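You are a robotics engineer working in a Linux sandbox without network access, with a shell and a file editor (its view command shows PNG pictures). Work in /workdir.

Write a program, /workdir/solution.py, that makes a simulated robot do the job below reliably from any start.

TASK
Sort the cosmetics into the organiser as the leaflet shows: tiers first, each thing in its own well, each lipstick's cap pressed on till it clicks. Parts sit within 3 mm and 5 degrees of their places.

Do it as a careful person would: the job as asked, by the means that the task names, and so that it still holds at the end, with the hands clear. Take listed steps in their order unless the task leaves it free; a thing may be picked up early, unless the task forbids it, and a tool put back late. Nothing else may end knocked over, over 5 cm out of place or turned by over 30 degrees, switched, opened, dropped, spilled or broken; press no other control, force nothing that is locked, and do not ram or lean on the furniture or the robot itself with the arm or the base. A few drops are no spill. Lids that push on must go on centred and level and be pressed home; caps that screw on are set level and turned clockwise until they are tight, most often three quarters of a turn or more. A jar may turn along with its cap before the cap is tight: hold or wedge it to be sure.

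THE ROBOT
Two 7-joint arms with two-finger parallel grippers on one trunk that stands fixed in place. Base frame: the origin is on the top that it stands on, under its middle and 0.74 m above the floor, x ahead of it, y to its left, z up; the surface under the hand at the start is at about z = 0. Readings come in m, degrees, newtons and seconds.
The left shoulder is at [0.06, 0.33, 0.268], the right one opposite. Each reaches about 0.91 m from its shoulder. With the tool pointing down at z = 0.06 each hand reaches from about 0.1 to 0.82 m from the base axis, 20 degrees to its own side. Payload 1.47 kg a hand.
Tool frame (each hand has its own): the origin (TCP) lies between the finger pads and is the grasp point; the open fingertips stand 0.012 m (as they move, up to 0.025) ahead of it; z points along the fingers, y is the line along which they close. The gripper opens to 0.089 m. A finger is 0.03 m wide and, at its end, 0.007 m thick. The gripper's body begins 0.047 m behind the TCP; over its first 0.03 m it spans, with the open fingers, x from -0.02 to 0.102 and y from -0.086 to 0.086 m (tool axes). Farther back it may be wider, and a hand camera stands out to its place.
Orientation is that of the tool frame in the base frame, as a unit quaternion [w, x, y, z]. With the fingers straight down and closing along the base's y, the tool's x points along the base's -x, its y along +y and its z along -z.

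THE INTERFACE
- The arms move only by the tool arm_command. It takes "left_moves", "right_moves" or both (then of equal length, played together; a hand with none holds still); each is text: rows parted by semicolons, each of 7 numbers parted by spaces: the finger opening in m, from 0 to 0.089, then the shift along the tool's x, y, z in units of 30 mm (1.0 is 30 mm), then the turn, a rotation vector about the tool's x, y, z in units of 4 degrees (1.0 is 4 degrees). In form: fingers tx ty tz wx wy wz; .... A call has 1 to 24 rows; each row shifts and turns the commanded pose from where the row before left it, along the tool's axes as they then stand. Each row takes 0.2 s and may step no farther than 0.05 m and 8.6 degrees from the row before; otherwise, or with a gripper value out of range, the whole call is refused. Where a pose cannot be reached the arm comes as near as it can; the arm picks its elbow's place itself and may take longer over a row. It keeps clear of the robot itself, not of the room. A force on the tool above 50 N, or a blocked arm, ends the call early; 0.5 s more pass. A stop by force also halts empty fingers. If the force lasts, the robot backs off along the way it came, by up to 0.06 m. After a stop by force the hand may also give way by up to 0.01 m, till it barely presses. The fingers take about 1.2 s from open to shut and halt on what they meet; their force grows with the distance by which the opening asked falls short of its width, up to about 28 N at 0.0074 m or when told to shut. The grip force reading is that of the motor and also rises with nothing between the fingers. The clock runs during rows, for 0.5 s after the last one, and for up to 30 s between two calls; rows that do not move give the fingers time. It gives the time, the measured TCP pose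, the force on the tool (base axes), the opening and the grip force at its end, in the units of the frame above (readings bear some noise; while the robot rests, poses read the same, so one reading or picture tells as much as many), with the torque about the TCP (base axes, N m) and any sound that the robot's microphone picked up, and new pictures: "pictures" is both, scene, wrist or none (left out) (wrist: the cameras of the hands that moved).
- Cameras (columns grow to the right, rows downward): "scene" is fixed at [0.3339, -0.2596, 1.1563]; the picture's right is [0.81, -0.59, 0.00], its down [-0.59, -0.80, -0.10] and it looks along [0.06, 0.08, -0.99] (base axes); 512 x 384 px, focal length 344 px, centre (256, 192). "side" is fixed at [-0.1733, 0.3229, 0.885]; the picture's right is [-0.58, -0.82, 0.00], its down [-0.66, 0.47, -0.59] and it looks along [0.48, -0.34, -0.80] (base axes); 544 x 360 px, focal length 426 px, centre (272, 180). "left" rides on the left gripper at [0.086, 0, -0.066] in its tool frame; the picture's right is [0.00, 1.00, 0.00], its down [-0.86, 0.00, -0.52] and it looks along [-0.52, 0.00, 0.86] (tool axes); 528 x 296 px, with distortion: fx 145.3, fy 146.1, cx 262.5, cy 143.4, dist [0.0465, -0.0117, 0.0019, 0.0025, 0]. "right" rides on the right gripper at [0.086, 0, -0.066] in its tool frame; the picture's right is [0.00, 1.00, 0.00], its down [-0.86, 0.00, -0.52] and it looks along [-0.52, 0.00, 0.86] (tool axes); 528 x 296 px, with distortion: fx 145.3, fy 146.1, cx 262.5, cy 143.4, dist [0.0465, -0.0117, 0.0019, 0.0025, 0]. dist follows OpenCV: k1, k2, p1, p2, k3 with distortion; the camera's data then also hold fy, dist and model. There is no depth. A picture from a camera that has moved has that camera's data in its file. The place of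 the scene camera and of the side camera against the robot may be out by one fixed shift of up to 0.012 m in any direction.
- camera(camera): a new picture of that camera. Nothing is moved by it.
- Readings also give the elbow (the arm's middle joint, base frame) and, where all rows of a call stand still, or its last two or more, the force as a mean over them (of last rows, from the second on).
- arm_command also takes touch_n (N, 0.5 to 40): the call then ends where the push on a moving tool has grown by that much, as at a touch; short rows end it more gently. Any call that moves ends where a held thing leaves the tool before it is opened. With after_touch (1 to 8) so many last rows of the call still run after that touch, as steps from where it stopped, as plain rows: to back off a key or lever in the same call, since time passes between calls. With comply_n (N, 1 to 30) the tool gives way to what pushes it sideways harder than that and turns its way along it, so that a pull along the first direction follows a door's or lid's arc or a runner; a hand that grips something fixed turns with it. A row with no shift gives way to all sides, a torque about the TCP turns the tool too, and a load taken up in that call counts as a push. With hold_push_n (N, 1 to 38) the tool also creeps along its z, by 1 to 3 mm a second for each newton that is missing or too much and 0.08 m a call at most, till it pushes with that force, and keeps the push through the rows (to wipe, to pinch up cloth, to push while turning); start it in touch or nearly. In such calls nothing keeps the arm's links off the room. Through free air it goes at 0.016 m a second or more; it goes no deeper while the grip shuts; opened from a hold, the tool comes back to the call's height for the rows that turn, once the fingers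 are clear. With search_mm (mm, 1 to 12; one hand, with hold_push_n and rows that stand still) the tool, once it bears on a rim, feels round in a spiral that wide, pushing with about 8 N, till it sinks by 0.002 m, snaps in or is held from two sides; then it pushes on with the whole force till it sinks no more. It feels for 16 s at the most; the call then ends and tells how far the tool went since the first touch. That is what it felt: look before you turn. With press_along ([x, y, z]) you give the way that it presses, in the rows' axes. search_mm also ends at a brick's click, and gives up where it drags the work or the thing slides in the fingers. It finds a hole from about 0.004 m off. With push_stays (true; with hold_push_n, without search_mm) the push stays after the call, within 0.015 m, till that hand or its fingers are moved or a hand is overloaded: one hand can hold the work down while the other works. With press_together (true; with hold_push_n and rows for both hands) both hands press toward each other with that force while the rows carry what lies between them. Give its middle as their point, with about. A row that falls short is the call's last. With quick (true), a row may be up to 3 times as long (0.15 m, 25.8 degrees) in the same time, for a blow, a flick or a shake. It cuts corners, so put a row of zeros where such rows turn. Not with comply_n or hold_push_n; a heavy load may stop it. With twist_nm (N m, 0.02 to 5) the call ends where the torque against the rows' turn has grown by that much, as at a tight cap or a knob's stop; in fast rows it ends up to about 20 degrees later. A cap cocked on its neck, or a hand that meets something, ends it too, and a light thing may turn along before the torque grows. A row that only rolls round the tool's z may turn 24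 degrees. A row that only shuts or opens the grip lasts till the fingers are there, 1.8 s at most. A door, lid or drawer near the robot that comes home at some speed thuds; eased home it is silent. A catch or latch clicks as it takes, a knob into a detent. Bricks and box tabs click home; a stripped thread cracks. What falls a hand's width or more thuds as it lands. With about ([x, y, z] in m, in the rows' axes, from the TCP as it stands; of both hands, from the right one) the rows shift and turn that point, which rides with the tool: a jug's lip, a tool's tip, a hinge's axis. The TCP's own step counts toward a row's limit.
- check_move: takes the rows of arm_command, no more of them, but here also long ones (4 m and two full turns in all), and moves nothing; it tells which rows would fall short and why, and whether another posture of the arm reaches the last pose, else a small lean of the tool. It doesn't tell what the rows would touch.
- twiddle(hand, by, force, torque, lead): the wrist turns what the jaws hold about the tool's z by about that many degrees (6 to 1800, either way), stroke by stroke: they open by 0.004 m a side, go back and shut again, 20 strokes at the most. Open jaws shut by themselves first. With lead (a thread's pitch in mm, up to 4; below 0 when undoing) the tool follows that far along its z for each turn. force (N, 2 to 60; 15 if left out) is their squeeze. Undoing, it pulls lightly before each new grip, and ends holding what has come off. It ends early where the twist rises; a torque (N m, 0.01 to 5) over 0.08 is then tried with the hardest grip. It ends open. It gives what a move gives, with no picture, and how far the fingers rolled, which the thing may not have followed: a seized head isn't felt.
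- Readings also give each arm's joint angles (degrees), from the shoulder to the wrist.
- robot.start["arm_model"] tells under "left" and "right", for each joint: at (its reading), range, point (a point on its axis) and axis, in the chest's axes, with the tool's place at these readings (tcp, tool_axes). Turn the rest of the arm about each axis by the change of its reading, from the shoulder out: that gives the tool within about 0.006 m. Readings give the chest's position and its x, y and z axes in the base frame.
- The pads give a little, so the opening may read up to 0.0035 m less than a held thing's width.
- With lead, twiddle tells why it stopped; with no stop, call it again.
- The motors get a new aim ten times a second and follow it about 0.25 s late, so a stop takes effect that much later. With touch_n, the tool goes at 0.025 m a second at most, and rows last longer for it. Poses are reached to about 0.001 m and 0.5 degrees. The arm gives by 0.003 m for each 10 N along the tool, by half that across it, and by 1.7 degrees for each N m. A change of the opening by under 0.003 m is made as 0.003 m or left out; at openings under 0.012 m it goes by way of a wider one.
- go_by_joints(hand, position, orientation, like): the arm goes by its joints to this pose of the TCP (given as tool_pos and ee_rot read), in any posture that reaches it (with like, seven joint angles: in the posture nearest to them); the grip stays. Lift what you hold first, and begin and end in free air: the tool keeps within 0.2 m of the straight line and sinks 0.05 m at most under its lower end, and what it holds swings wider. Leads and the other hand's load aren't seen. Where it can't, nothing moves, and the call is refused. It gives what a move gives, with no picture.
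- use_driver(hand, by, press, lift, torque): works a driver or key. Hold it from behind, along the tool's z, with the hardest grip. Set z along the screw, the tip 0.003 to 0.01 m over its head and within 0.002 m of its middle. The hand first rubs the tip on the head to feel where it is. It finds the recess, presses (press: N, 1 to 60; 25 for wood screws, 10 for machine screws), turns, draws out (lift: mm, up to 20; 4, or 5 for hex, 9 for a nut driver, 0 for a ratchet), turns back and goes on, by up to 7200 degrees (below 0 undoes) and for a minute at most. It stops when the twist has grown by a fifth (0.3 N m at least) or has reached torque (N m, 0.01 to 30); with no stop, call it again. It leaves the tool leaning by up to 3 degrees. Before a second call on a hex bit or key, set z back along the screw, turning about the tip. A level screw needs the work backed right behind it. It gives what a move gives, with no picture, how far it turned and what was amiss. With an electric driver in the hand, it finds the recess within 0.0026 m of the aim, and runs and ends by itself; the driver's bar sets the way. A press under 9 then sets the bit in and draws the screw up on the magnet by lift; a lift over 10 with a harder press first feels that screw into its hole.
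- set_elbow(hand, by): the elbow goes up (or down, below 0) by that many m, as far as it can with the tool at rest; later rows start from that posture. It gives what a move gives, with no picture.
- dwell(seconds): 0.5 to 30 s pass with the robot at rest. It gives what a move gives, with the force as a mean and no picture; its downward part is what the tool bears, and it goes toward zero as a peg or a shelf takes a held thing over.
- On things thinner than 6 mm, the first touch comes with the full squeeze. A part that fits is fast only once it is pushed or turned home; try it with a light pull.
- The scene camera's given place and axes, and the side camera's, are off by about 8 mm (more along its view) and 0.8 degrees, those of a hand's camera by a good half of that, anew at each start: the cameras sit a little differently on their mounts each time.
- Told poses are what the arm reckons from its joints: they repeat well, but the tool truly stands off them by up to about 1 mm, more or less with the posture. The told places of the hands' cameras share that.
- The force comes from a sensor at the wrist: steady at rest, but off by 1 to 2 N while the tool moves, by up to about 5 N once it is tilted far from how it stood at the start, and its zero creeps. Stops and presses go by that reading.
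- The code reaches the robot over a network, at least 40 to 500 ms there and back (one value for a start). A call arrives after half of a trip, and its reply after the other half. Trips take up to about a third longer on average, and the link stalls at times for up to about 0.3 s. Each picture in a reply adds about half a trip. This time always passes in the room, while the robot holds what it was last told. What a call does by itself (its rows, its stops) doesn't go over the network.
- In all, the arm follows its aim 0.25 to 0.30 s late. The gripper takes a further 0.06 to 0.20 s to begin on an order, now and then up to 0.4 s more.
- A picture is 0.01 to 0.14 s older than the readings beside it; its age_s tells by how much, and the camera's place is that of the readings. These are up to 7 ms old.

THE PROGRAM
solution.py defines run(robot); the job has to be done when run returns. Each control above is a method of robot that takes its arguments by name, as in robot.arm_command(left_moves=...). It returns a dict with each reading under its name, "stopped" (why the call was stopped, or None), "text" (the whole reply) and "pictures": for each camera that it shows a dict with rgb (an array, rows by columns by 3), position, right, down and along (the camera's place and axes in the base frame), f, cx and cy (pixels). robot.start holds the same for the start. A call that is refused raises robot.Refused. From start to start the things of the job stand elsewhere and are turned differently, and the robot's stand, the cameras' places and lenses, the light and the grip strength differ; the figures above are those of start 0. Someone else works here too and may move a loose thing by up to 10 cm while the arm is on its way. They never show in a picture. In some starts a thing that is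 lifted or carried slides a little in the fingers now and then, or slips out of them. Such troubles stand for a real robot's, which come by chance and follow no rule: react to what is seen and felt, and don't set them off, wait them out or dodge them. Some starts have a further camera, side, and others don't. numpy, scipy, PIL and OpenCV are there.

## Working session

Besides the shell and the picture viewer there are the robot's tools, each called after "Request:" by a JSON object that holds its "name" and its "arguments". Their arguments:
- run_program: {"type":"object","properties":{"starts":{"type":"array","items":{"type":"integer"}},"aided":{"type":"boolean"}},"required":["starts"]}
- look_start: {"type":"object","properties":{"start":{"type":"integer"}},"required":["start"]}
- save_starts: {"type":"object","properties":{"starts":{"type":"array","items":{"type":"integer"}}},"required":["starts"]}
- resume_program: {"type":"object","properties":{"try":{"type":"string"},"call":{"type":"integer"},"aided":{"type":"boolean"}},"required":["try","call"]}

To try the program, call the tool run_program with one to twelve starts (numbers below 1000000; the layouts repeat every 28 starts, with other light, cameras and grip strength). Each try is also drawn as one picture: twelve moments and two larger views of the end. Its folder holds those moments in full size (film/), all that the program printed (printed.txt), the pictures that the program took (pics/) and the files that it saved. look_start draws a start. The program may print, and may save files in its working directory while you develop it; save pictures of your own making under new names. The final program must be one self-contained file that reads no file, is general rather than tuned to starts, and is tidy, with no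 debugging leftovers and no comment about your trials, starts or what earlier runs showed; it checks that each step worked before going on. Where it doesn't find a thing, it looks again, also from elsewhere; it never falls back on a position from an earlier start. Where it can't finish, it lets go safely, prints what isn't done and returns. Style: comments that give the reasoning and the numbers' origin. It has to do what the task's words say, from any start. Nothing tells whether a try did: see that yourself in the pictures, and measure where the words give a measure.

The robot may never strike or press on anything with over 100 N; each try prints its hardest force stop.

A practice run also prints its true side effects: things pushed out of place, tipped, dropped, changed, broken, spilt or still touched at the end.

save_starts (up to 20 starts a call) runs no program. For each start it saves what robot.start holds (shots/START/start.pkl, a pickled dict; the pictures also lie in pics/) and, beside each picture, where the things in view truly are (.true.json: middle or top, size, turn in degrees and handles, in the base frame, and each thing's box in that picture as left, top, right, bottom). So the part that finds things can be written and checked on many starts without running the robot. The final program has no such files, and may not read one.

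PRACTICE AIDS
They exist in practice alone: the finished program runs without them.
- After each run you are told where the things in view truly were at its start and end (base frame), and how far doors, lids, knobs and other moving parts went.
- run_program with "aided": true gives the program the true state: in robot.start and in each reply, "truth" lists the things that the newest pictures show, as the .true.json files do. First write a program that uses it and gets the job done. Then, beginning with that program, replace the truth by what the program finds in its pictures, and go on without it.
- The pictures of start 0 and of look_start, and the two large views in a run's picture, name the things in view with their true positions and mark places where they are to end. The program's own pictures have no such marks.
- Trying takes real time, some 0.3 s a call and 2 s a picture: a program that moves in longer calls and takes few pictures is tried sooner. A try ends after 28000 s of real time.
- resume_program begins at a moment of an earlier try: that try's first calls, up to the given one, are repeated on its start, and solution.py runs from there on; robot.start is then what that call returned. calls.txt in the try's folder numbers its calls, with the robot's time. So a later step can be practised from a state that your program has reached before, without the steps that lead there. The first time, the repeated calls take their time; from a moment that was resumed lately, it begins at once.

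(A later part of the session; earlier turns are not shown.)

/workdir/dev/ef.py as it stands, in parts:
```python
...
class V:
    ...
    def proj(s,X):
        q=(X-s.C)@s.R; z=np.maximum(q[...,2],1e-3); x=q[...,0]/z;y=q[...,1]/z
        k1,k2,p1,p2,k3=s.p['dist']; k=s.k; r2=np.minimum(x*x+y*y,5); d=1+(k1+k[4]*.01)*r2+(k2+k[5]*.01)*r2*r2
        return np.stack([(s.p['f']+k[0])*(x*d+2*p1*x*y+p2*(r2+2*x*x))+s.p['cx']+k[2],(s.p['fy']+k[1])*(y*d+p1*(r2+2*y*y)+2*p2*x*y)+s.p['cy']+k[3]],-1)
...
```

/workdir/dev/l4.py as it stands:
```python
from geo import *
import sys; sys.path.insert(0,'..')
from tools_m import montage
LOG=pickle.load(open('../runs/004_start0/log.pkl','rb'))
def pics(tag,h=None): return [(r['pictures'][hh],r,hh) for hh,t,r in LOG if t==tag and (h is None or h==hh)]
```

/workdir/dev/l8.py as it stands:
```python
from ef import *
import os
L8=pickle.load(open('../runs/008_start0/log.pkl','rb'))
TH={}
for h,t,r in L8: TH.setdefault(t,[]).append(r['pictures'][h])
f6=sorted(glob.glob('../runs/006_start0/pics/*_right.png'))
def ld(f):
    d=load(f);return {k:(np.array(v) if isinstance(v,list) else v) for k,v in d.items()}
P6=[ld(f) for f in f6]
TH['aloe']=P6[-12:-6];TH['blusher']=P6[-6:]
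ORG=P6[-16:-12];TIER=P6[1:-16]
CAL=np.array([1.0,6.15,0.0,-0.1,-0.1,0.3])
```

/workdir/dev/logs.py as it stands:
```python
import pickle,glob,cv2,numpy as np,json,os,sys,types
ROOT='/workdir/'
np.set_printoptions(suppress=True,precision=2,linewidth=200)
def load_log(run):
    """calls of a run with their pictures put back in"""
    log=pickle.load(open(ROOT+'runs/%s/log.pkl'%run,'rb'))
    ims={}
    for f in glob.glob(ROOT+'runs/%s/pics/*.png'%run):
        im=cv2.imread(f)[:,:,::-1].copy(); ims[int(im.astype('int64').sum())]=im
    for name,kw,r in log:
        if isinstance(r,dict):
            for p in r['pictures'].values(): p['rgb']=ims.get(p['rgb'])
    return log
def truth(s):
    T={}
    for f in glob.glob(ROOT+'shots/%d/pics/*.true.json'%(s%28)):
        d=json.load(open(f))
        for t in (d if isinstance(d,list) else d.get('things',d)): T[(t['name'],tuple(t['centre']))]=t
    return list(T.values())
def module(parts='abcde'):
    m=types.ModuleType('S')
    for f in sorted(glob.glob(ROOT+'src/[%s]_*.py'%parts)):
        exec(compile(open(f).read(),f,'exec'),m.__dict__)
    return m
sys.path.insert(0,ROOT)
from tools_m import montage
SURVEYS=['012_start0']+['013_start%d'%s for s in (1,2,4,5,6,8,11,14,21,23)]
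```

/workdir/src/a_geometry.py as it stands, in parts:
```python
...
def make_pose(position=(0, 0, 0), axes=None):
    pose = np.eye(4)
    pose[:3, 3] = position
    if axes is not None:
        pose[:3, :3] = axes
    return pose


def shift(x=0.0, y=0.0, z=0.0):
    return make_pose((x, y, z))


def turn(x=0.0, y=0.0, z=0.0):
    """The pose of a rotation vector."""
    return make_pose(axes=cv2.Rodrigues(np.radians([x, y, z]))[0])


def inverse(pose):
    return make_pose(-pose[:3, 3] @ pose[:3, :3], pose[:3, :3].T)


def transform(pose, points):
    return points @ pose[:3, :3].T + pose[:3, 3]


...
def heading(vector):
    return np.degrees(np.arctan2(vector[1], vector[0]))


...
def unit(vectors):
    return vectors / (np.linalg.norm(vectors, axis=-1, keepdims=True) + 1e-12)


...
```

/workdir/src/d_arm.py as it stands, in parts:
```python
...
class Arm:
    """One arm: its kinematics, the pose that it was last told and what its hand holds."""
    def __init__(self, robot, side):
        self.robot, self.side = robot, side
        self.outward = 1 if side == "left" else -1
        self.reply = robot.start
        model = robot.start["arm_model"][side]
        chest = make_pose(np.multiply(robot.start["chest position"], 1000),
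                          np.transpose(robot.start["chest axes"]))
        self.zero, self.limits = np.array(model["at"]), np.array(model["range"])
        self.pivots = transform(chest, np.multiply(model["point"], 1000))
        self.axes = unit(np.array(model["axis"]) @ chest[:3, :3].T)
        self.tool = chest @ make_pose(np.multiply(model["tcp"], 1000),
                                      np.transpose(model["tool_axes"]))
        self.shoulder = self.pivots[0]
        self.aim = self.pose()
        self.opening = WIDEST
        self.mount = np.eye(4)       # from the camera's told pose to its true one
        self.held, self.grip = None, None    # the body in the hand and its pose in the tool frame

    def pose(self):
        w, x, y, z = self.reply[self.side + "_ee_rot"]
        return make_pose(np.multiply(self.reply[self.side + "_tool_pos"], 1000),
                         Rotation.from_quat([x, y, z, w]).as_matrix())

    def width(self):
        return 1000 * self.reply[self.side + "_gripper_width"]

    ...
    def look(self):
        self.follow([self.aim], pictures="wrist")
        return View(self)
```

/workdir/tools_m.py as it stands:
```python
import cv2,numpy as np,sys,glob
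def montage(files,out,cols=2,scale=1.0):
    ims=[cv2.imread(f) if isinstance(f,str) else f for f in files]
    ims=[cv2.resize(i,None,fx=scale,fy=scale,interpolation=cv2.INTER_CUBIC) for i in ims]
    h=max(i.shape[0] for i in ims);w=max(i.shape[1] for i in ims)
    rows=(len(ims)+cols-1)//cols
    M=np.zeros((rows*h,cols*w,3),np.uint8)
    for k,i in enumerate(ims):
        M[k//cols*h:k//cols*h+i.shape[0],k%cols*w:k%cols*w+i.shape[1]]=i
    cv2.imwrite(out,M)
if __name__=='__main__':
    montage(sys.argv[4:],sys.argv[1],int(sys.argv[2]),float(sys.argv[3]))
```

```bash
cd /workdir; cat > src/b_shapes.py <<'E'
# ---------------------------------------------------------------------------------------------
# Shapes
# ---------------------------------------------------------------------------------------------

class Shape:
    """A solid swept round an outline, which is a point for round things or else a rectangle.

    The profile goes up the outside and over the top. Its rows are (offset from the outline,
    height, colour from there to the next row). With a crimp, the outline is drawn out along x
    toward the top, as on a tube. Marks are further edges, each a pair of points and tangents.
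    """

    CELL, APRON = 0.5, 40.0     # the grid of the distance table, and how far it reaches out

    def __init__(self, profile, half=(0, 0), corner=0, crimp=0, marks=()):
        self.half, self.corner, self.crimp = np.array(half, float), corner, crimp
        self.rows = np.array([row[:2] for row in profile], float)
        self.paints = [row[2] for row in profile[:-1]]
        self.height = self.rows[:, 1].max()
        self.radius = self.rows[:, 0].max()
        self.round = not self.half.any()
        self.reach = np.hypot(np.linalg.norm(self.half) + self.radius + crimp, self.height / 2)
        self.spacing = 3.0 if self.round else 8.0
        self._make_skin()
        self._make_edges(marks)
        self._make_table()

    def _half_at(self, z):
        drawn = np.interp(z, [self.rows[-3, 1], self.height], [0, self.crimp]) if self.crimp else 0
        return self.half[0] + drawn, self.half[1]

    def ring(self, offset, z, count=None, spacing=None):
        """Evenly spaced points round the solid, and their level normals."""
        corner = max(self.corner + offset, 0.01)
        angles = np.radians(np.add.outer([0, 90, 180, 270], np.linspace(0, 90, 19))).ravel()
        normals = np.c_[np.cos(angles), np.sin(angles)]
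        signs = np.repeat([[1, 1], [-1, 1], [-1, -1], [1, -1]], 19, axis=0)
        loop = np.c_[signs * (np.add(self._half_at(z), offset) - corner) + corner * normals, normals]
        loop = np.r_[loop, loop[:1]]
        along = np.r_[0, np.cumsum(np.linalg.norm(np.diff(loop[:, :2], axis=0), axis=1))]
        count = count or max(3, round(along[-1] / spacing))
        stops = (np.arange(count) + 0.5) / count * along[-1]
        x, y, nx, ny = (np.interp(stops, along, column) for column in loop.T)
        return np.c_[x, y, np.full(count, z)], unit(np.c_[nx, ny, np.zeros(count)])

    def _make_skin(self):
        """Points spread over the surface, each with its normal, its area and its paint."""
        spacing = 4.5 if self.round else self.half.min() / 3.5
        skin = []
        for start, end, paint in zip(self.rows, self.rows[1:], self.paints):
            length, (out, up) = np.linalg.norm(end - start), unit(end - start)
            count = max(1, round(length / spacing))
            for offset, z in start + np.outer((np.arange(count) + 0.5) / count, end - start):
                points, level = self.ring(offset, z, spacing=spacing)
                area = np.linalg.norm(points[1] - points[0]) * length / count
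                skin.append(np.c_[points, level * up + [0, 0, -out],
                                  np.tile([area, PAINT_INDEX[paint]], (len(points), 1))])
        skin = np.vstack(skin)
        self.skin, self.normals = skin[:, :3], skin[:, 3:6]
        self.areas, self.skin_paints = skin[:, 6], skin[:, 7].astype(int)

    def _make_edges(self, marks):
        """Rings where the paint changes or the profile bends, and the marks."""
        edges, ways = list(marks), unit(np.diff(self.rows, axis=0))
        for k in range(len(self.rows) - 1):
            if self.rows[k, 0] + self.half.min() > 0 and (
                    k == 0 or self.paints[k] != self.paints[k - 1] or ways[k] @ ways[k - 1] < 0.8):
                points, level = self.ring(*self.rows[k], spacing=self.spacing)
                edges.append((points, np.cross([0, 0, 1], level)))
        self.edge_points, self.edge_tangents = (np.vstack(part) for part in zip(*edges))
        rings = np.array([self.ring(*row, count=48)[0] for row in self.rows])
        self.hull = rings[:, ::2].reshape(-1, 3)
        tall = (np.diff(self.rows[:, 1]) > 2.5) & self.round
        self.walls = rings[:-1][tall], rings[1:][tall]

    def _make_table(self):
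        """The signed distance from the surface, over offset and height."""
        self.origin = np.array([-self.half.min(), -self.APRON])
        size = ((np.array([self.radius, self.height]) + self.APRON - self.origin) / self.CELL)
        inside = np.zeros(size[::-1].astype(int), np.uint8)
        outline = np.r_[[[self.origin[0], self.rows[0, 1]]], self.rows]
        cv2.fillPoly(inside, [np.round((outline - self.origin) / self.CELL).astype(np.int32)], 1)
        self.table = self.CELL * (cv2.distanceTransform(1 - inside, cv2.DIST_L2, 5)
                                  - cv2.distanceTransform(inside, cv2.DIST_L2, 5) + inside)

    def offset(self, points):
        half_x, half_y = self._half_at(points[..., 2])
        x, y = abs(points[..., 0]) - half_x + self.corner, abs(points[..., 1]) - half_y + self.corner
        return (np.hypot(np.maximum(x, 0), np.maximum(y, 0))
                + np.minimum(np.maximum(x, y), 0) - self.corner)

    def distance(self, points):
        cells = (np.stack([self.offset(points), points[..., 2]], -1) - self.origin) / self.CELL
        kept = np.clip(np.round(cells), 0, np.subtract(self.table.shape[::-1], 1)).astype(int)
        beyond = np.maximum(abs(cells - kept).max(-1) - 0.5, 0)
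        return self.table[kept[..., 1], kept[..., 0]] + self.CELL * beyond

    def edges(self, eye):
        """Edge points and tangents as seen from the eye: the fixed ones and the walls' outline."""
        lower, upper = self.walls
        across = np.roll(lower + upper, -1, axis=1) - np.roll(lower + upper, 1, axis=1)
        facing = (np.cross(across, upper - lower) * (eye - lower)).sum(-1)
        following = np.roll(facing, -1, axis=1)
        points, tangents = [self.edge_points], [self.edge_tangents]
        for wall, k in zip(*np.nonzero(facing * following < 0)):
            part = facing[wall, k] / (facing[wall, k] - following[wall, k])
            line = line_mark(*((1 - part) * ring[wall, k] + part * ring[wall, (k + 1) % 48]
                               for ring in (lower, upper)), spacing=self.spacing)
            points.append(line[0])
            tangents.append(line[1])
        return np.vstack(points), np.vstack(tangents)


def line_mark(start, end, spacing):
    way = np.subtract(end, start)
    count = max(1, round(np.linalg.norm(way) / spacing))
    return start + np.outer((np.arange(count) + 0.5) / count, way), np.tile(unit(way), (count, 1))


def circle_mark(x, z, radius):
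    angles = np.linspace(0, 2 * np.pi, 20, endpoint=False)
    out = np.c_[np.cos(angles), np.sin(angles), 0 * angles]
    return [x, 0, z] + radius * out, np.cross([0, 0, 1], out)


class Body:
    """A thing of the job: its shape, and its pose once it has been found."""

    def __init__(self, name, shape, grip_height=None):
        self.name, self.shape, self.grip_height = name, shape, grip_height
        self.pose = None
        self.holder, self.seat = None, None    # the body that it belongs in, and its pose in that
        self.done = False

    def centre(self):
        return transform(self.pose, np.array([0, 0, self.shape.height / 2]))

    def distance(self, points):
        return self.shape.distance(transform(inverse(self.pose), points))

    def upright(self):
        return self.pose[2, 2] > 0.9

    def home(self):
        return self.holder.pose @ self.seat


E
cat > src/ab_paints.py <<'E'
E
rm src/ab_paints.py
cat > src/b_things.py <<'E'
# ---------------------------------------------------------------------------------------------
# The things of the job. Sizes were measured in close pictures from the hand cameras, and the
# wells' depths by touch. Which thing goes where is read off the leaflet.
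# ---------------------------------------------------------------------------------------------

def bottle(*rows, crimp=0):
    """A round thing from (radius, height, colour) rows, closed at the foot and on top."""
    return Shape([(0, 0, rows[0][2]), *rows, (0, rows[-1][1])], crimp=crimp)


def lipstick(paint):
    return bottle((10.5, 0, paint), (10.5, 34, paint), (7.8, 34, "gold"), (7.8, 52, "gold"),
                  (5.8, 52, paint + " bullet"), (5.8, 62, paint + " bullet"),
                  (1.7, 70, paint + " bullet"))


def cap(paint):
    return Shape([(0, 40, "hollow"), (8.4, 40, "hollow"), (8.4, 0, paint), (10.5, 0, paint),
                  (10.5, 42, paint), (0, 42)])


COSMETICS = {
    "tube": bottle((13, 0, "red"), (13, 17, "yellow"), (0.8, 98, "yellow"), crimp=16),
    "aloe": bottle((17.5, 0, "aloe"), (17.5, 82, "green"), (13.5, 86, "green"), (13.5, 112, "green")),
    "mascara": bottle((9.5, 0, "navy"), (9.5, 60, "silver"), (9.5, 96, "silver")),
    "blusher": bottle((11.5, 0, "rose"), (11.5, 49, "copper"), (11.5, 64, "rust"), (10, 64, "rust"), (15.5, 88, "rust"), (13, 97, "rust"), (7.5, 102, "rust")),
    "kabuki": bottle((15, 0, "black"), (15, 34, "copper"), (15, 48, "peach"), (13.5, 48, "peach"), (19, 71, "peach"), (16, 79, "peach"), (10, 83, "peach")),
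    "cologne": bottle((12.5, 0, "teal"), (12.5, 46, "teal"), (9, 50, "silver"), (9, 72, "silver")),
    "primer": bottle((14, 0, "orange"), (14, 55, "orange"), (10.5, 59, "blue"), (10.5, 84, "blue")),
    "foundation": bottle((16, 0, "beige"), (16, 52, "beige"), (11.6, 57, "black"), (11.6, 86, "black")),
    "milk": bottle((18, 0, "white"), (18, 58, "white"), (13.3, 64, "white"), (13.3, 84, "white")),
    "red lipstick": lipstick("red"),
    "pink lipstick": lipstick("pink"),
    "purple lipstick": lipstick("purple"),
    "glitter": bottle((15.5, 0, "rose"), (15.5, 22, "gold"), (15.5, 37, "gold")),
    "wax": bottle((18.5, 0, "grey"), (18.5, 25, "black"), (18.5, 40, "black")),
}

# Each tier: its height, its wells' depth, its slot's y in the base, and its wells from left to
# right. In a tier's frame, and the base's, x runs to the right and the labels face -y.
TIERS = {
    "low tier": (25, 16, -50.6, ["red lipstick", "pink lipstick", "purple lipstick", "glitter", "wax"]),
    "middle tier": (40, 20, 0.0, ["cologne", "primer", "foundation", "milk"]),
    "high tier": (55, 24, 50.6, ["tube", "aloe", "mascara", "blusher", "kabuki"]),
}
WELL_PLAY = 0.7        # a well's radius over that of its thing's foot
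BASE_FLOOR = 10.0


def wells(names):
    return zip(np.linspace(-97.5, 97.5, len(names)), names)


def tier(height, names):
    return Shape([(0, 0, "ochre"), (0, height, "ochre"), (-23, height)], half=(125, 23),
                 marks=[circle_mark(x, height, COSMETICS[name].rows[1, 0] + WELL_PLAY)
                        for x, name in wells(names)])


BASE = Shape([(0, 0, "stone"), (0, 22, "stone"), (-9, 22, "stone"), (-9, BASE_FLOOR, "stone"),
              (-83.2, BASE_FLOOR)], half=(134.8, 83.2),
             marks=[line_mark((-115, y, 22), (115, y, 22), 10) for y in (-26.8, -23.8, 23.8, 26.8)])
BLUE_TRAY = Shape([(-10, 0, "sky"), (0, 25, "sky"), (-6, 25, "sky"), (-14, 3, "sky"), (-82, 3)],
                  half=(146, 82), corner=25)
DARK_TRAY = Shape([(-4, 0, "maroon"), (0, 12, "maroon"), (-4, 12, "maroon"), (-8, 4, "maroon"), (-74, 4)],
                  half=(138, 74), corner=18)
LEAFLET = Shape([(0, 0, "paper"), (0, 2, "paper"), (-150, 2)], half=(210, 150))


E
cat > src/b_paints.py <<'E'
# ---------------------------------------------------------------------------------------------
# Colours
# ---------------------------------------------------------------------------------------------

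WOOD = (178, 135, 98)
PAINTS = {
    "ochre": (180, 138, 72), "stone": (205, 190, 182), "sky": (110, 145, 170), "maroon": (70, 42, 48),
    "paper": (215, 205, 200), "red": (160, 35, 40), "pink": (220, 130, 165), "purple": (90, 45, 130),
    "red bullet": (140, 40, 45), "pink bullet": (180, 80, 115), "purple bullet": (115, 40, 85),
    "gold": (140, 115, 55), "hollow": (50, 25, 35), "yellow": (190, 160, 40), "aloe": (80, 140, 80),
    "green": (50, 150, 50), "navy": (45, 45, 120), "silver": (125, 125, 135), "rose": (160, 100, 135),
    "copper": (140, 105, 90), "rust": (160, 75, 60), "black": (45, 43, 45), "peach": (205, 155, 120),
    "teal": (70, 140, 140), "orange": (185, 100, 55), "blue": (60, 100, 190), "beige": (160, 115, 85),
    "white": (185, 175, 180), "grey": (100, 115, 125),
}
PAINT_INDEX = {name: k for k, name in enumerate(PAINTS)}


E
mv src/b_paints.py src/b1_paints.py; mv src/b_shapes.py src/b2_shapes.py; mv src/b_things.py src/b3_things.py
sed -i "s#src/\[%s\]_\*.py#src/[%s]*_*.py#" dev/logs.py
cd dev; python3 - <<'E'
from logs import *
from ef import V,plane
import time
t=time.time();S=module('ab');print(time.time()-t,{k:(len(s.skin),len(s.edge_points)) for k,s in list(S.COSMETICS.items())+[('b',S.BASE),('t',S.BLUE_TRAY),('l',S.LEAFLET),('ti',S.tier(25,S.TIERS['low tier'][3]))]})
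log=load_log('012_start0')
P=[r['pictures']['right'] for n,kw,r in log[1:] if 'right' in r['pictures']]
from l8 import *
def zoom(p,c,sc=5):
    u=V(p,CAL).proj(np.array(c));x,y=int(u[0]),int(u[1]);return cv2.resize(cv2.getRectSubPix(p['rgb'],(56,96),(x,y))[:,:,::-1],None,fx=sc,fy=sc,interpolation=cv2.INTER_CUBIC)
ims=[zoom(TH[k][5],[.40,-.37,.045]) for k in TH]
montage(ims,'../tmp/a.png',7,1)
E
```

```text
0.0583958625793457 {'tube': (416, 77), 'aloe': (644, 130), 'mascara': (299, 60), 'blusher': (431, 109), 'kabuki': (492, 121), 'cologne': (289, 90), 'primer': (391, 102), 'foundation': (448, 114), 'milk': (521, 132), 'red lipstick': (231, 92), 'pink lipstick': (231, 92), 'purple lipstick': (231, 92), 'glitter': (242, 96), 'wax': (338, 117), 'b': (169, 510), 't': (174, 412), 'l': (112, 360), 'ti': (666, 248)}
```

View /workdir/tmp/a.png

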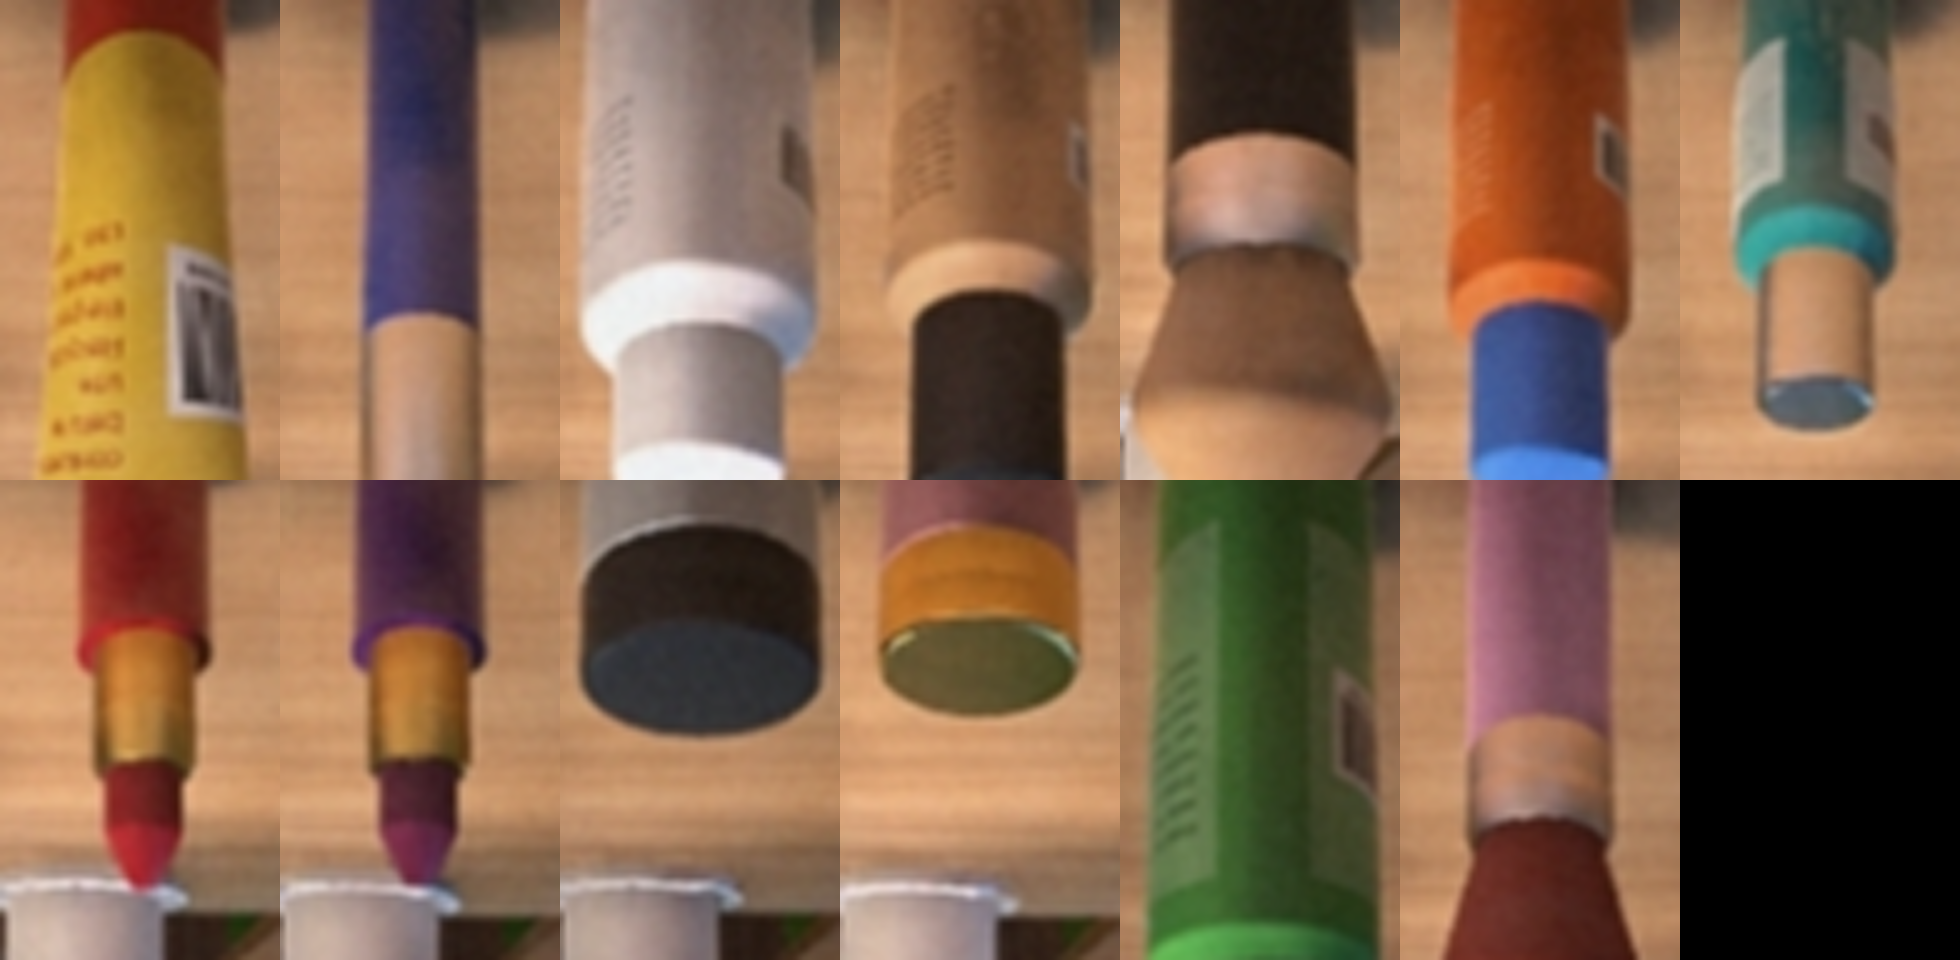

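```bash
cd /workdir; cat > src/b4_hand.py <<'E'
# ---------------------------------------------------------------------------------------------
# The hand, as balls (x, y, z, radius) in the tool frame
# ---------------------------------------------------------------------------------------------

WIDEST = 89.0
CAMERA = make_pose((86.45, 0, -66)) @ turn(y=-31.14) @ turn(z=90)


def fingertip(opening):
    """How far the tips stand ahead of the TCP: each finger swings on links 55 long."""
    return np.sqrt(55 ** 2 - (opening / 2 - 9) ** 2) - 29.9


def balls(start, end, radius, half_width):
    """A slab of balls between two (y, z) points, and its mirror image."""
    count = int(np.linalg.norm(np.subtract(end, start)) / (1.3 * radius)) + 2
    across = np.linspace(radius - half_width, half_width - radius, int(1.4 * half_width / radius) + 1)
    return [(x, side * y, z, radius) for y, z in np.linspace(start, end, count)
            for x in across for side in (-1, 1)]


def finger_balls(opening):
    y, z = opening / 2, fingertip(opening)
    return np.array(balls((y + 3.5, z - 3), (y + 3.5, z - 45), 3.6, 15.5)        # the pad's plate
                    + balls((y + 9, z - 36), (y + 26, z - 61), 8, 16)            # the finger's root
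                    + balls((y + 26, z - 61), (35, -91), 8, 16)                  # outer link
                    + balls((y + 11, z - 46), (20, -76), 7, 19))                 # inner link


HOUSING = np.array(balls((0, -67), (30, -67), 20, 20) + balls((0, -105), (15, -105), 38, 38)
                   + [(x, y, -67, 20) for x in (30, 56, 82) for y in (-32, 0, 32)]
                   + [(0, 0, z, 50) for z in (-150, -200, -250)])


E
cat > src/c_vision.py <<'E'
# ---------------------------------------------------------------------------------------------
# Seeing
# ---------------------------------------------------------------------------------------------

RAY_STOPS = np.r_[2.5, 4, np.arange(6, 40, 3), np.arange(42, 190, 6)]


class View:
    """One picture of a hand camera, undistorted, with the place that it was taken from."""

    def __init__(self, arm):
        picture = arm.reply["pictures"][arm.side]
        self.arm, self.width = arm, arm.width()
        self.lens = np.array([[picture["f"], 0, picture["cx"]],
                              [0, picture["fy"], picture["cy"]], [0, 0, 1]])
        self.size = picture["rgb"].shape[1::-1]
        maps = cv2.initUndistortRectifyMap(self.lens, np.array(picture["dist"]), None, self.lens,
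                                           self.size, cv2.CV_32FC1)
        self.rgb = cv2.remap(picture["rgb"], *maps, cv2.INTER_CUBIC, borderMode=cv2.BORDER_REPLICATE)
        self.framed = ((maps[0] > 2) & (maps[0] < self.size[0] - 3)
                       & (maps[1] > 2) & (maps[1] < self.size[1] - 3))
        # The camera's axes are told with more digits than the tool's.
        axes = Rotation.from_matrix(np.transpose(
            [picture[key] for key in ("right", "down", "along")])).as_matrix()
        self.tool = make_pose(arm.pose()[:3, 3], axes @ CAMERA[:3, :3].T)
        # In logarithms an edge is as strong in shadow as in light.
        self.logs = np.log(cv2.GaussianBlur(self.rgb.astype(np.float32), (0, 0), 0.7) + 20)
        across, down = (cv2.Sobel(self.logs, -1, *order, scale=1 / 8) for order in ((1, 0), (0, 1)))
        self.grain = np.stack([(across ** 2 - down ** 2).sum(-1), 2 * (across * down).sum(-1)], -1)
        self.refresh()

    def refresh(self):
        """Works out what depends on the camera's mount and tint."""
        self.camera = self.tool @ self.arm.mount
        self.eye = self.camera[:3, 3]
        self.matrix = self.lens @ inverse(self.camera)[:3]
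        self.codes = colour_codes(cv2.GaussianBlur(self.rgb, (0, 0), 0.6) * self.arm.tint)
        hidden = (~self.framed).astype(np.uint8)
        hand = finger_balls(self.width)
        pixels, depths = self.project(transform(self.tool, hand[:, :3]))
        for pixel, depth, radius in zip(pixels, depths, hand[:, 3]):
            size = radius * self.lens[0, 0] / depth + self.arm.doubt
            cv2.circle(hidden, (round(pixel[0]), round(pixel[1])), round(size), 1, -1)
        housing = self.project(transform(self.tool, np.array([[37.0, 0, -58]])))[0][0, 1]
        hidden[int(housing - 4 * self.arm.doubt):] = 1
        self.clear = hidden == 0

    def project(self, points):
        seen = points @ self.matrix[:, :3].T + self.matrix[:, 3]
        depths = np.maximum(seen[..., 2], 1)
        return seen[..., :2] / depths[..., None], depths

    def cells(self, points):
        """The row and column that each point falls on; what is outside falls on the frame."""
        pixels = self.project(points)[0] + 0.5
        return (np.clip(pixels[..., 1], 0, self.size[1] - 1).astype(int),
                np.clip(pixels[..., 0], 0, self.size[0] - 1).astype(int))

    def normals(self, points, tangents):
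        way = unit(self.project(points + 0.1 * tangents)[0] - self.project(points)[0])
        return np.stack([way[..., 1], -way[..., 0]], -1)


def transform_all(poses, points):
    return points @ poses[:, :3, :3].transpose(0, 2, 1) + poses[:, None, :3, 3]


class Sighting:
    """The parts of a body that a view would show if the body stood at about this pose."""

    def __init__(self, view, body, pose, others):
        self.view, self.body, self.pose, shape = view, body, pose, body.shape
        eye = transform(inverse(pose), view.eye)
        centre = transform(pose, np.array([0, 0, shape.height / 2]))
        way = unit(view.eye - centre)
        self.blockers = [other for other in others if other is not body and np.linalg.norm(
            np.cross(way, other.centre() - centre)) < shape.reach + other.shape.reach]
        facing = (shape.normals * unit(eye - shape.skin)).sum(1)
        chosen = np.nonzero(facing > 0.15)[0]
        chosen = chosen[self._visible(shape.skin[chosen])]
        self.skin, self.paints = shape.skin[chosen], shape.skin_paints[chosen]
        depths = view.project(transform(pose, self.skin))[1]
        self.pixel_counts = (shape.areas * facing)[chosen] * (view.lens[0, 0] / depths) ** 2
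        points, tangents = shape.edges(eye)
        chosen = self._visible(points)
        self.points, self.tangents = points[chosen], tangents[chosen]
        self.across = view.normals(transform(pose, self.points), self.tangents @ pose[:3, :3].T)
        self.scale = view.lens[0, 0] / np.maximum(
            np.linalg.norm(eye - self.points, axis=1), 100)        # pixels per mm

    def _visible(self, local):
        points = transform(self.pose, local)
        visible = self.view.clear[self.view.cells(points)] & (points[:, 2] > -2)
        rays = points[:, None] + RAY_STOPS[:, None] * unit(self.view.eye - points)[:, None]
        own = transform(inverse(self.pose), rays[visible])
        visible[visible] = self.body.shape.distance(own).min(1) > -0.7
        for other in self.blockers:
            visible[visible] = other.distance(rays[visible]).min(1) > 1.0
        return visible

    def rate(self, poses):
        """For each pose: the sums of colour and of edge evidence, and their weights."""
        view = self.view
        cells = view.cells(transform_all(poses, self.skin))
        colour = (EVIDENCE[self.paints, view.codes[cells]] * view.clear[cells]) @ self.pixel_counts
        cells = view.cells(transform_all(poses, self.points))
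        x, y = self.across.T
        power = np.maximum((view.grain[cells] * np.c_[x * x - y * y, 2 * x * y]).sum(-1), 0)
        edge = (power / (power + EDGE_POWER) * view.clear[cells]) @ self.scale ** 2
        return np.array([colour, edge]), np.array([self.pixel_counts.sum(), (self.scale ** 2).sum()])

    def measure(self, pose, reach):
        """Finds each edge point's edge within so many pixels, to a fraction of a pixel.

        Gives the points in the body's frame, the pixels found, their normals and their weights.
        """
        view, points = self.view, transform(pose, self.points)
        pixels = view.project(points)[0]
        across = view.normals(points, self.tangents @ pose[:3, :3].T)
        steps = np.arange(-reach - 1, reach + 1.01, 0.5)
        strip = (pixels[:, None, None] + steps[:, None, None] * across[:, None, None]
                 + np.array([-0.8, 0, 0.8])[:, None] * (across @ [[0, 1], [-1, 0]])[:, None, None])
        strip = strip.reshape(len(points), -1, 2).astype(np.float32)
        values = cv2.remap(view.logs, strip, None, cv2.INTER_CUBIC)
        values = np.exp(0.7 * values).reshape(len(points), len(steps), 3, 3).mean(2)
        slope = np.linalg.norm(values[:, 2:] - values[:, :-2], axis=2)
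        before, at, after, steps = slope[:, :-2], slope[:, 1:-1], slope[:, 2:], steps[2:-2]
        merit = ((at > before) & (at >= after)) * np.sqrt(at) * np.exp(-1.4 * (steps / reach) ** 2)
        best = np.arange(len(points)), merit.argmax(1)
        before, at, after = before[best], at[best], after[best]
        offsets = steps[best[1]] + 0.25 * (before - after) / np.minimum(before - 2 * at + after, -1e-6)
        contrast = at / (0.7 * np.linalg.norm(values[:, len(steps) // 2 + 2], axis=1) / np.sqrt(3))
        weights = np.clip(contrast / 0.12 - 0.15, 0, 1) * (merit[best] > 0)
        return self.points, pixels + offsets[:, None] * across, across, weights


EDGE_POWER = 0.05 ** 2


def sightings(views, body, pose, others, most=8):
    """Sightings from the nearest views that show some of the body."""
    centre = transform(pose, np.array([0, 0, body.shape.height / 2]))
    found = []
    for view in sorted(views, key=lambda view: np.linalg.norm(view.eye - centre)):
        hull = transform(pose, body.shape.hull)
        if len(found) < most and view.clear[view.cells(hull)].mean() > 0.15:
            sighting = Sighting(view, body, pose, others)
            if len(sighting.points) >= 8:
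                found.append(sighting)
    return found


def likeness(seen, poses):
    """How well the pictures agree with each pose: colour from -1 to 1 and edges from 0 to 1."""
    if not seen:
        return np.zeros((2, len(poses)))
    sums, weights = (sum(part) for part in zip(*(sighting.rate(poses) for sighting in seen)))
    return sums / (weights + [30, 3])[:, None]       # a glimpse of a few pixels counts for little


def slid(pose, pivot, steps):
    """Copies of a pose, slid along the table and turned about an upright: steps of (x, y, yaw)."""
    cos, sin = np.cos(np.radians(steps[:, 2])), np.sin(np.radians(steps[:, 2]))
    moves = np.tile(np.eye(4), (len(steps), 1, 1))
    moves[:, 0, 0], moves[:, 0, 1], moves[:, 1, 0], moves[:, 1, 1] = cos, -sin, sin, cos
    moves[:, :2, 3] = steps[:, :2] + pivot[:2]
    return moves @ shift(-pivot[0], -pivot[1]) @ pose


def spins(body, pose):
    """Whether turning the body about an upright changes its look."""
    return not body.shape.round or body.shape.crimp > 0 or abs(pose[2, 2]) < 0.9


def settle(seen, body, pose, span):
    """The likest pose within about span of this one, by grids that grow finer."""
    turns = np.arange(-2, 3) if spins(body, pose) else [0]
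    grid = np.stack(np.meshgrid(np.arange(-3, 4), np.arange(-3, 4), turns), -1).reshape(-1, 3)
    lever = body.shape.crimp or body.shape.reach
    step = span / 3
    while True:
        centre = transform(pose, np.array([0, 0, body.shape.height / 2]))
        poses = slid(pose, centre, grid * [step, step, min(np.degrees(step / lever), 15)])
        colour, edge = likeness(seen, poses)
        pose = poses[(colour + edge * min(1.5, 3 / step)).argmax()]
        if step < 1:
            return pose
        step /= 2.2


def slopes_of(view, points, across):
    """How each edge point's pixel moves along its normal as the point moves."""
    pixels, depths = view.project(points)
    rows = view.matrix[:, :3]
    return (across @ rows[:2] - np.outer((across * pixels).sum(1), rows[2])) / depths[:, None], pixels


def twist_rows(slopes, points, frame):
    """The same for a shift (mm) and a turn (degrees) of the points in this frame."""
    moments = np.radians(np.cross(points - frame[:3, 3], slopes))
    return np.c_[slopes @ frame[:3, :3], moments @ frame[:3, :3]]


def twist(values):
    return shift(*values[:3]) @ turn(*values[3:])


def adjust(seen, freedoms, arm=None, reaches=(2.5, 2, 1.5)):
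    """Moves bodies, and the camera of the arm if one is given, till the edges fit best.

    freedoms maps each body to a frame and to how far the body is likely to be out along and about
    that frame's axes. Changes the bodies' poses and the arm's mount. The first edges are sought
    round each sighting's own pose. Gives the weight of the edges that fit in the end.
    """
    order = {body: 6 * k for k, body in enumerate(freedoms)}
    sigmas = np.concatenate([sigma for _, sigma in freedoms.values()]
                            + [[6, 6, 6, 0.7, 0.7, 0.7] if arm else np.zeros(6)])
    starts, mount = {body: body.pose for body in freedoms}, arm and arm.mount
    values, support = np.zeros(len(sigmas)), 0
    for number, reach in enumerate(reaches):
        edges = [s.measure(s.body.pose if number else s.pose, reach) for s in seen]
        for tolerance in (4, 1.5, 0.6) if number == 0 else (0.5, 0.35):
            normal, pull, support = np.eye(len(sigmas)), -values, 0
            for sighting, (local, found, across, weights) in zip(seen, edges):
                view, body = sighting.view, sighting.body
                points = transform(body.pose, local)
                slopes, pixels = slopes_of(view, points, across)
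                misses = ((found - pixels) * across).sum(1)
                weights = weights / (1 + (misses / tolerance) ** 2)
                columns = np.r_[order[body]:order[body] + 6, -6:0]
                rows = np.c_[twist_rows(slopes, points, freedoms[body][0]),
                             -twist_rows(slopes, points, view.camera)] * sigmas[columns]
                # Neighbouring points err together, so each counts as if 0.7 pixels out.
                normal[np.ix_(columns, columns)] += rows.T * weights @ rows / 0.7 ** 2
                pull[columns] += rows.T * weights @ misses / 0.7 ** 2
                support += weights.sum()
            values = values + np.linalg.solve(normal, pull)
            for body, (frame, _) in freedoms.items():
                change = twist((values * sigmas)[order[body]:order[body] + 6])
                body.pose = frame @ change @ inverse(frame) @ starts[body]
            if arm:
                arm.mount = mount @ twist((values * sigmas)[-6:])
                for sighting in seen:
                    sighting.view.aim()
    return support


def on_table(body):
    """The freedom of a body that rests on something level."""
    return shift(*body.centre()), np.array([8, 8, 0, 0, 0, 15 * spins(body, body.pose)])


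def candidates(views, body, rest, cells, count=5):
    """The few places among the cells (x, y, z of the floor) that look most like the body.

    rest is the body's pose over a cell. First the upright over each cell is tested for any of
    the body's colours, then the best cells are tested with its whole skin at every turn.
    """
    shape = body.shape
    top = transform(rest, shape.hull)[:, 2].max()
    palette = EVIDENCE[np.unique(shape.skin_paints)].max(0)
    probes = cells[:, None] + np.outer([0.35, 0.6, 0.9], [0, 0, top])
    sums, weights = 0, 0.3
    for view in views:
        at = view.cells(probes)
        weight = view.clear[at] * (300 / np.linalg.norm(probes - view.eye, axis=-1)) ** 4
        sums, weights = sums + (palette[view.codes[at]] * weight).sum(1), weights + weight.sum(1)
    yaws = [0]
    if spins(body, rest):
        yaws = np.arange(0, 360 if shape.round and not shape.crimp or shape is LEAFLET else 180, 15)
    cells = cells[np.argsort(-sums / weights)[:1500 if len(yaws) == 1 else 250]]
    steps = np.array([(x, y, yaw) for x, y, _ in cells for yaw in yaws])
    poses = slid(rest, np.zeros(3), steps)
    poses[:, 2, 3] += np.repeat(cells[:, 2], len(yaws))
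    few = np.searchsorted(np.cumsum(shape.areas), (np.arange(90) + 0.5) / 90 * shape.areas.sum())
    points = transform_all(poses, shape.skin[few]).astype(np.float32)
    normals = (shape.normals[few] @ poses[:, :3, :3].transpose(0, 2, 1)).astype(np.float32)
    sums, weights = 0, 2.0
    for view in views:
        at, way = view.cells(points), view.eye.astype(np.float32) - points
        length = np.sqrt(np.einsum("ijk,ijk->ij", way, way))
        weight = view.clear[at] * np.maximum(np.einsum("ijk,ijk->ij", normals, way), 0) / length
        weight *= (300 / length) ** 3
        sums = sums + (EVIDENCE[shape.skin_paints[few], view.codes[at]] * weight).sum(1)
        weights = weights + weight.sum(1)
    merits, best = sums / weights, []
    apart = 1.5 * max(shape.half.min(), shape.radius)
    while len(best) < count and merits.max() > -0.5:
        k = merits.argmax()
        best.append(poses[k])
        merits[np.linalg.norm(steps[:, :2] - steps[k, :2], axis=1) < apart] = -1
    return best


E
python3 - <<'E'
s=open('/workdir/src/c_vision.py').read()
s=s.replace('''    def refresh(self):
        """Works out what depends on the camera's mount and tint."""
        self.camera = self.tool @ self.arm.mount
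        self.eye = self.camera[:3, 3]
        self.matrix = self.lens @ inverse(self.camera)[:3]
''','''    def aim(self):
        self.camera = self.tool @ self.arm.mount
        self.eye = self.camera[:3, 3]
        self.matrix = self.lens @ inverse(self.camera)[:3]

    def refresh(self):
        """Works out what depends on the camera's mount and tint."""
        self.aim()
''')
open('/workdir/src/c_vision.py','w').write(s)
s=open('/workdir/src/d_arm.py').read()
s=s.replace('''        self.mount = np.eye(4)       # from the camera's told pose to its true one
''','''        self.mount, self.tint = CAMERA, np.ones(3)    # the camera's pose on the tool, its gains
        self.doubt = 9                                # pixels by which the mount may be out
''')
open('/workdir/src/d_arm.py','w').write(s)
s=open('/workdir/src/b1_paints.py').read()
s=s.rstrip()+'''
PAINT_INDEX["any"] = len(PAINTS)
LEVELS = 40


def colour_codes(rgb):
    """Numbers a colour; the steps are finer in the dark."""
    levels = np.minimum(np.sqrt(rgb / 256) * LEVELS, LEVELS - 1).astype(np.int32)
    return (levels[..., 0] * LEVELS + levels[..., 1]) * LEVELS + levels[..., 2]


def colour_odds(rgb, spread=1.0):
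    """The log likelihood of every colour code for a paint, in any light."""
    steps = 256 * ((np.arange(LEVELS) + 0.5) / LEVELS) ** 2
    colours = np.log(np.stack(np.meshgrid(steps, steps, steps, indexing="ij"), -1).reshape(-1, 3) + 8)
    middle = np.log(np.add(rgb, 8.0))
    changes = np.array([[0.33, 0.33, 0.33], [0.09, 0, -0.1], 0.25 * (middle - middle.mean())])
    scatter = changes.T @ changes + (0.035 * spread) ** 2 * np.eye(3)
    away = colours - middle
    squares = (away @ np.linalg.inv(scatter) * away).sum(1)
    return -5.5 * np.log1p(squares / 8) - 0.5 * np.log(np.linalg.det(scatter))


def colour_evidence():
    """From -1 to 1: how much more a colour looks like a paint than like any background."""
    odds = {name: colour_odds(rgb) for name, rgb in PAINTS.items()}
    odds["wood"] = colour_odds(WOOD)
    table = []
    for name in PAINTS:
        rivals = [odds[other] for other in ("wood", "ochre", "stone", "sky", "maroon")
                  if other != name and (name, other) != ("paper", "stone")]
        table.append(np.tanh((odds[name] - np.maximum(np.max(rivals, 0), -1)) / 3))
    return np.array(table + [0 * table[0]], np.float32)


EVIDENCE = colour_evidence()


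'''
open('/workdir/src/b1_paints.py','w').write(s)
s=open('/workdir/src/b3_things.py').read()
s=s.replace('''LEAFLET = Shape([(0, 0, "paper"), (0, 2, "paper"), (-150, 2)], half=(210, 150))''','''# The leaflet is the face of a slab that takes in its stand. It leans back by 30.
LEAFLET = Shape([(0, 0, "any"), (0, 100, "paper"), (-150, 100)], half=(210, 150))
LEAFLET_REST = shift(z=130) @ turn(x=60) @ shift(z=-100)''')
open('/workdir/src/b3_things.py','w').write(s)
E
cat > dev/vw.py <<'E'
from logs import *
S=module('abcd')
class Rb: pass
def views(run,upto=None):
    log=load_log(run);rb=Rb();rb.start=log[0][2]
    arms={s:S.Arm(rb,s) for s in('left','right')};V=[]
    for n,kw,r in log[1:upto]:
        if isinstance(r,dict):
            for s in arms:
                if s in r['pictures']:
                    arms[s].reply=r;V.append(S.View(arms[s]))
    return arms,V
def show(v,bodies=(),sc=2,mask=True,others=None):
    im=v.rgb[:,:,::-1].copy()
    if mask: im[~v.clear]=im[~v.clear]//2+np.array([40,0,40],np.uint8)
    im=cv2.resize(im,None,fx=sc,fy=sc,interpolation=cv2.INTER_CUBIC)
    for b in bodies:
        if b.pose is None: continue
        s=S.Sighting(v,b,b.pose,[o for o in (others or bodies) if o.pose is not None])
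        for u in (v.project(S.transform(b.pose,s.points))[0]+.5)*sc-.5:
            cv2.circle(im,(int(u[0]*16),int(u[1]*16)),10,(0,255,0),-1,cv2.LINE_AA,4)
    return im
E
cd dev; cat > t1.py <<'E'
from vw import *
import time
arms,V=views('012_start0')
c=np.array([1.0,6.15,0]);arms['right'].mount=S.CAMERA@S.shift(*c)@S.turn(*np.degrees([-.001,-.001,.003]));arms['right'].doubt=2
for v in V: v.refresh()
R=[v for v in V if v.arm.side=='right']
B=[]
for n,sh,rest in (('leaflet',S.LEAFLET,S.LEAFLET_REST),('base',S.BASE,np.eye(4)),('blue',S.BLUE_TRAY,np.eye(4)),('dark',S.DARK_TRAY,np.eye(4))):
    t=time.time();b=S.Body(n,sh);st=sh.half.min()/3.5
    cells=np.stack(np.meshgrid(np.arange(80,760,st),np.arange(-850,650,st),[0]),-1).reshape(-1,3)
    best=None
    for p in S.candidates(V,b,rest,cells,3):
        p=S.settle(S.sightings(V,b,p,B),b,p,st);l=S.likeness(S.sightings(V,b,p,B),p[None])[:,0]
        print(n,p[:3,3],S.heading(p[:3,0]),l,time.time()-t)
        if best is None or l.sum()>best: best=l.sum();b.pose=p
    B.append(b)
montage([show(V[i],B) for i in (0,2,7,9)],'../tmp/a.png',2,.95)
E
python3 t1.py
```

```text
leaflet [ 416.56 -199.82   80.  ] -89.42450358797053 [0.68 0.21] 0.8307991027832031
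leaflet [ 730.83 -233.13   80.  ] -88.36006916734691 [0.73 0.48] 0.9586658477783203
leaflet [ 456.03 -105.8    80.  ] 158.7182418617462 [0.61 0.19] 1.0766167640686035
base [ 729.03 -267.96    0.  ] 135.2599205927981 [-0.71  0.07] 0.5326764583587646
base [ 327.6  -160.63    0.  ] 90.0 [0.72 0.79] 0.7746007442474365
base [ 675.05 -170.49    0.  ] 103.59943614459215 [0.69 0.26] 0.8681929111480713
blue [271.77 116.31   0.  ] 96.74757774832202 [0.1  0.29] 0.5479133129119873
blue [213.47 248.     0.  ] 110.646453964134 [-0.05  0.33] 0.7380609512329102
blue [227.67  37.62   0.  ] 56.79272672314697 [-0.13  0.16] 0.9358999729156494
dark [538.1  144.38   0.  ] 93.74037639293641 [0.37 0.6 ] 0.5941503047943115
dark [583.98 220.26   0.  ] 20.954949012526466 [-0.28  0.26] 0.8259642124176025
dark [578.92  52.1    0.  ] 156.03455135444244 [0.04 0.24] 1.0604276657104492
```

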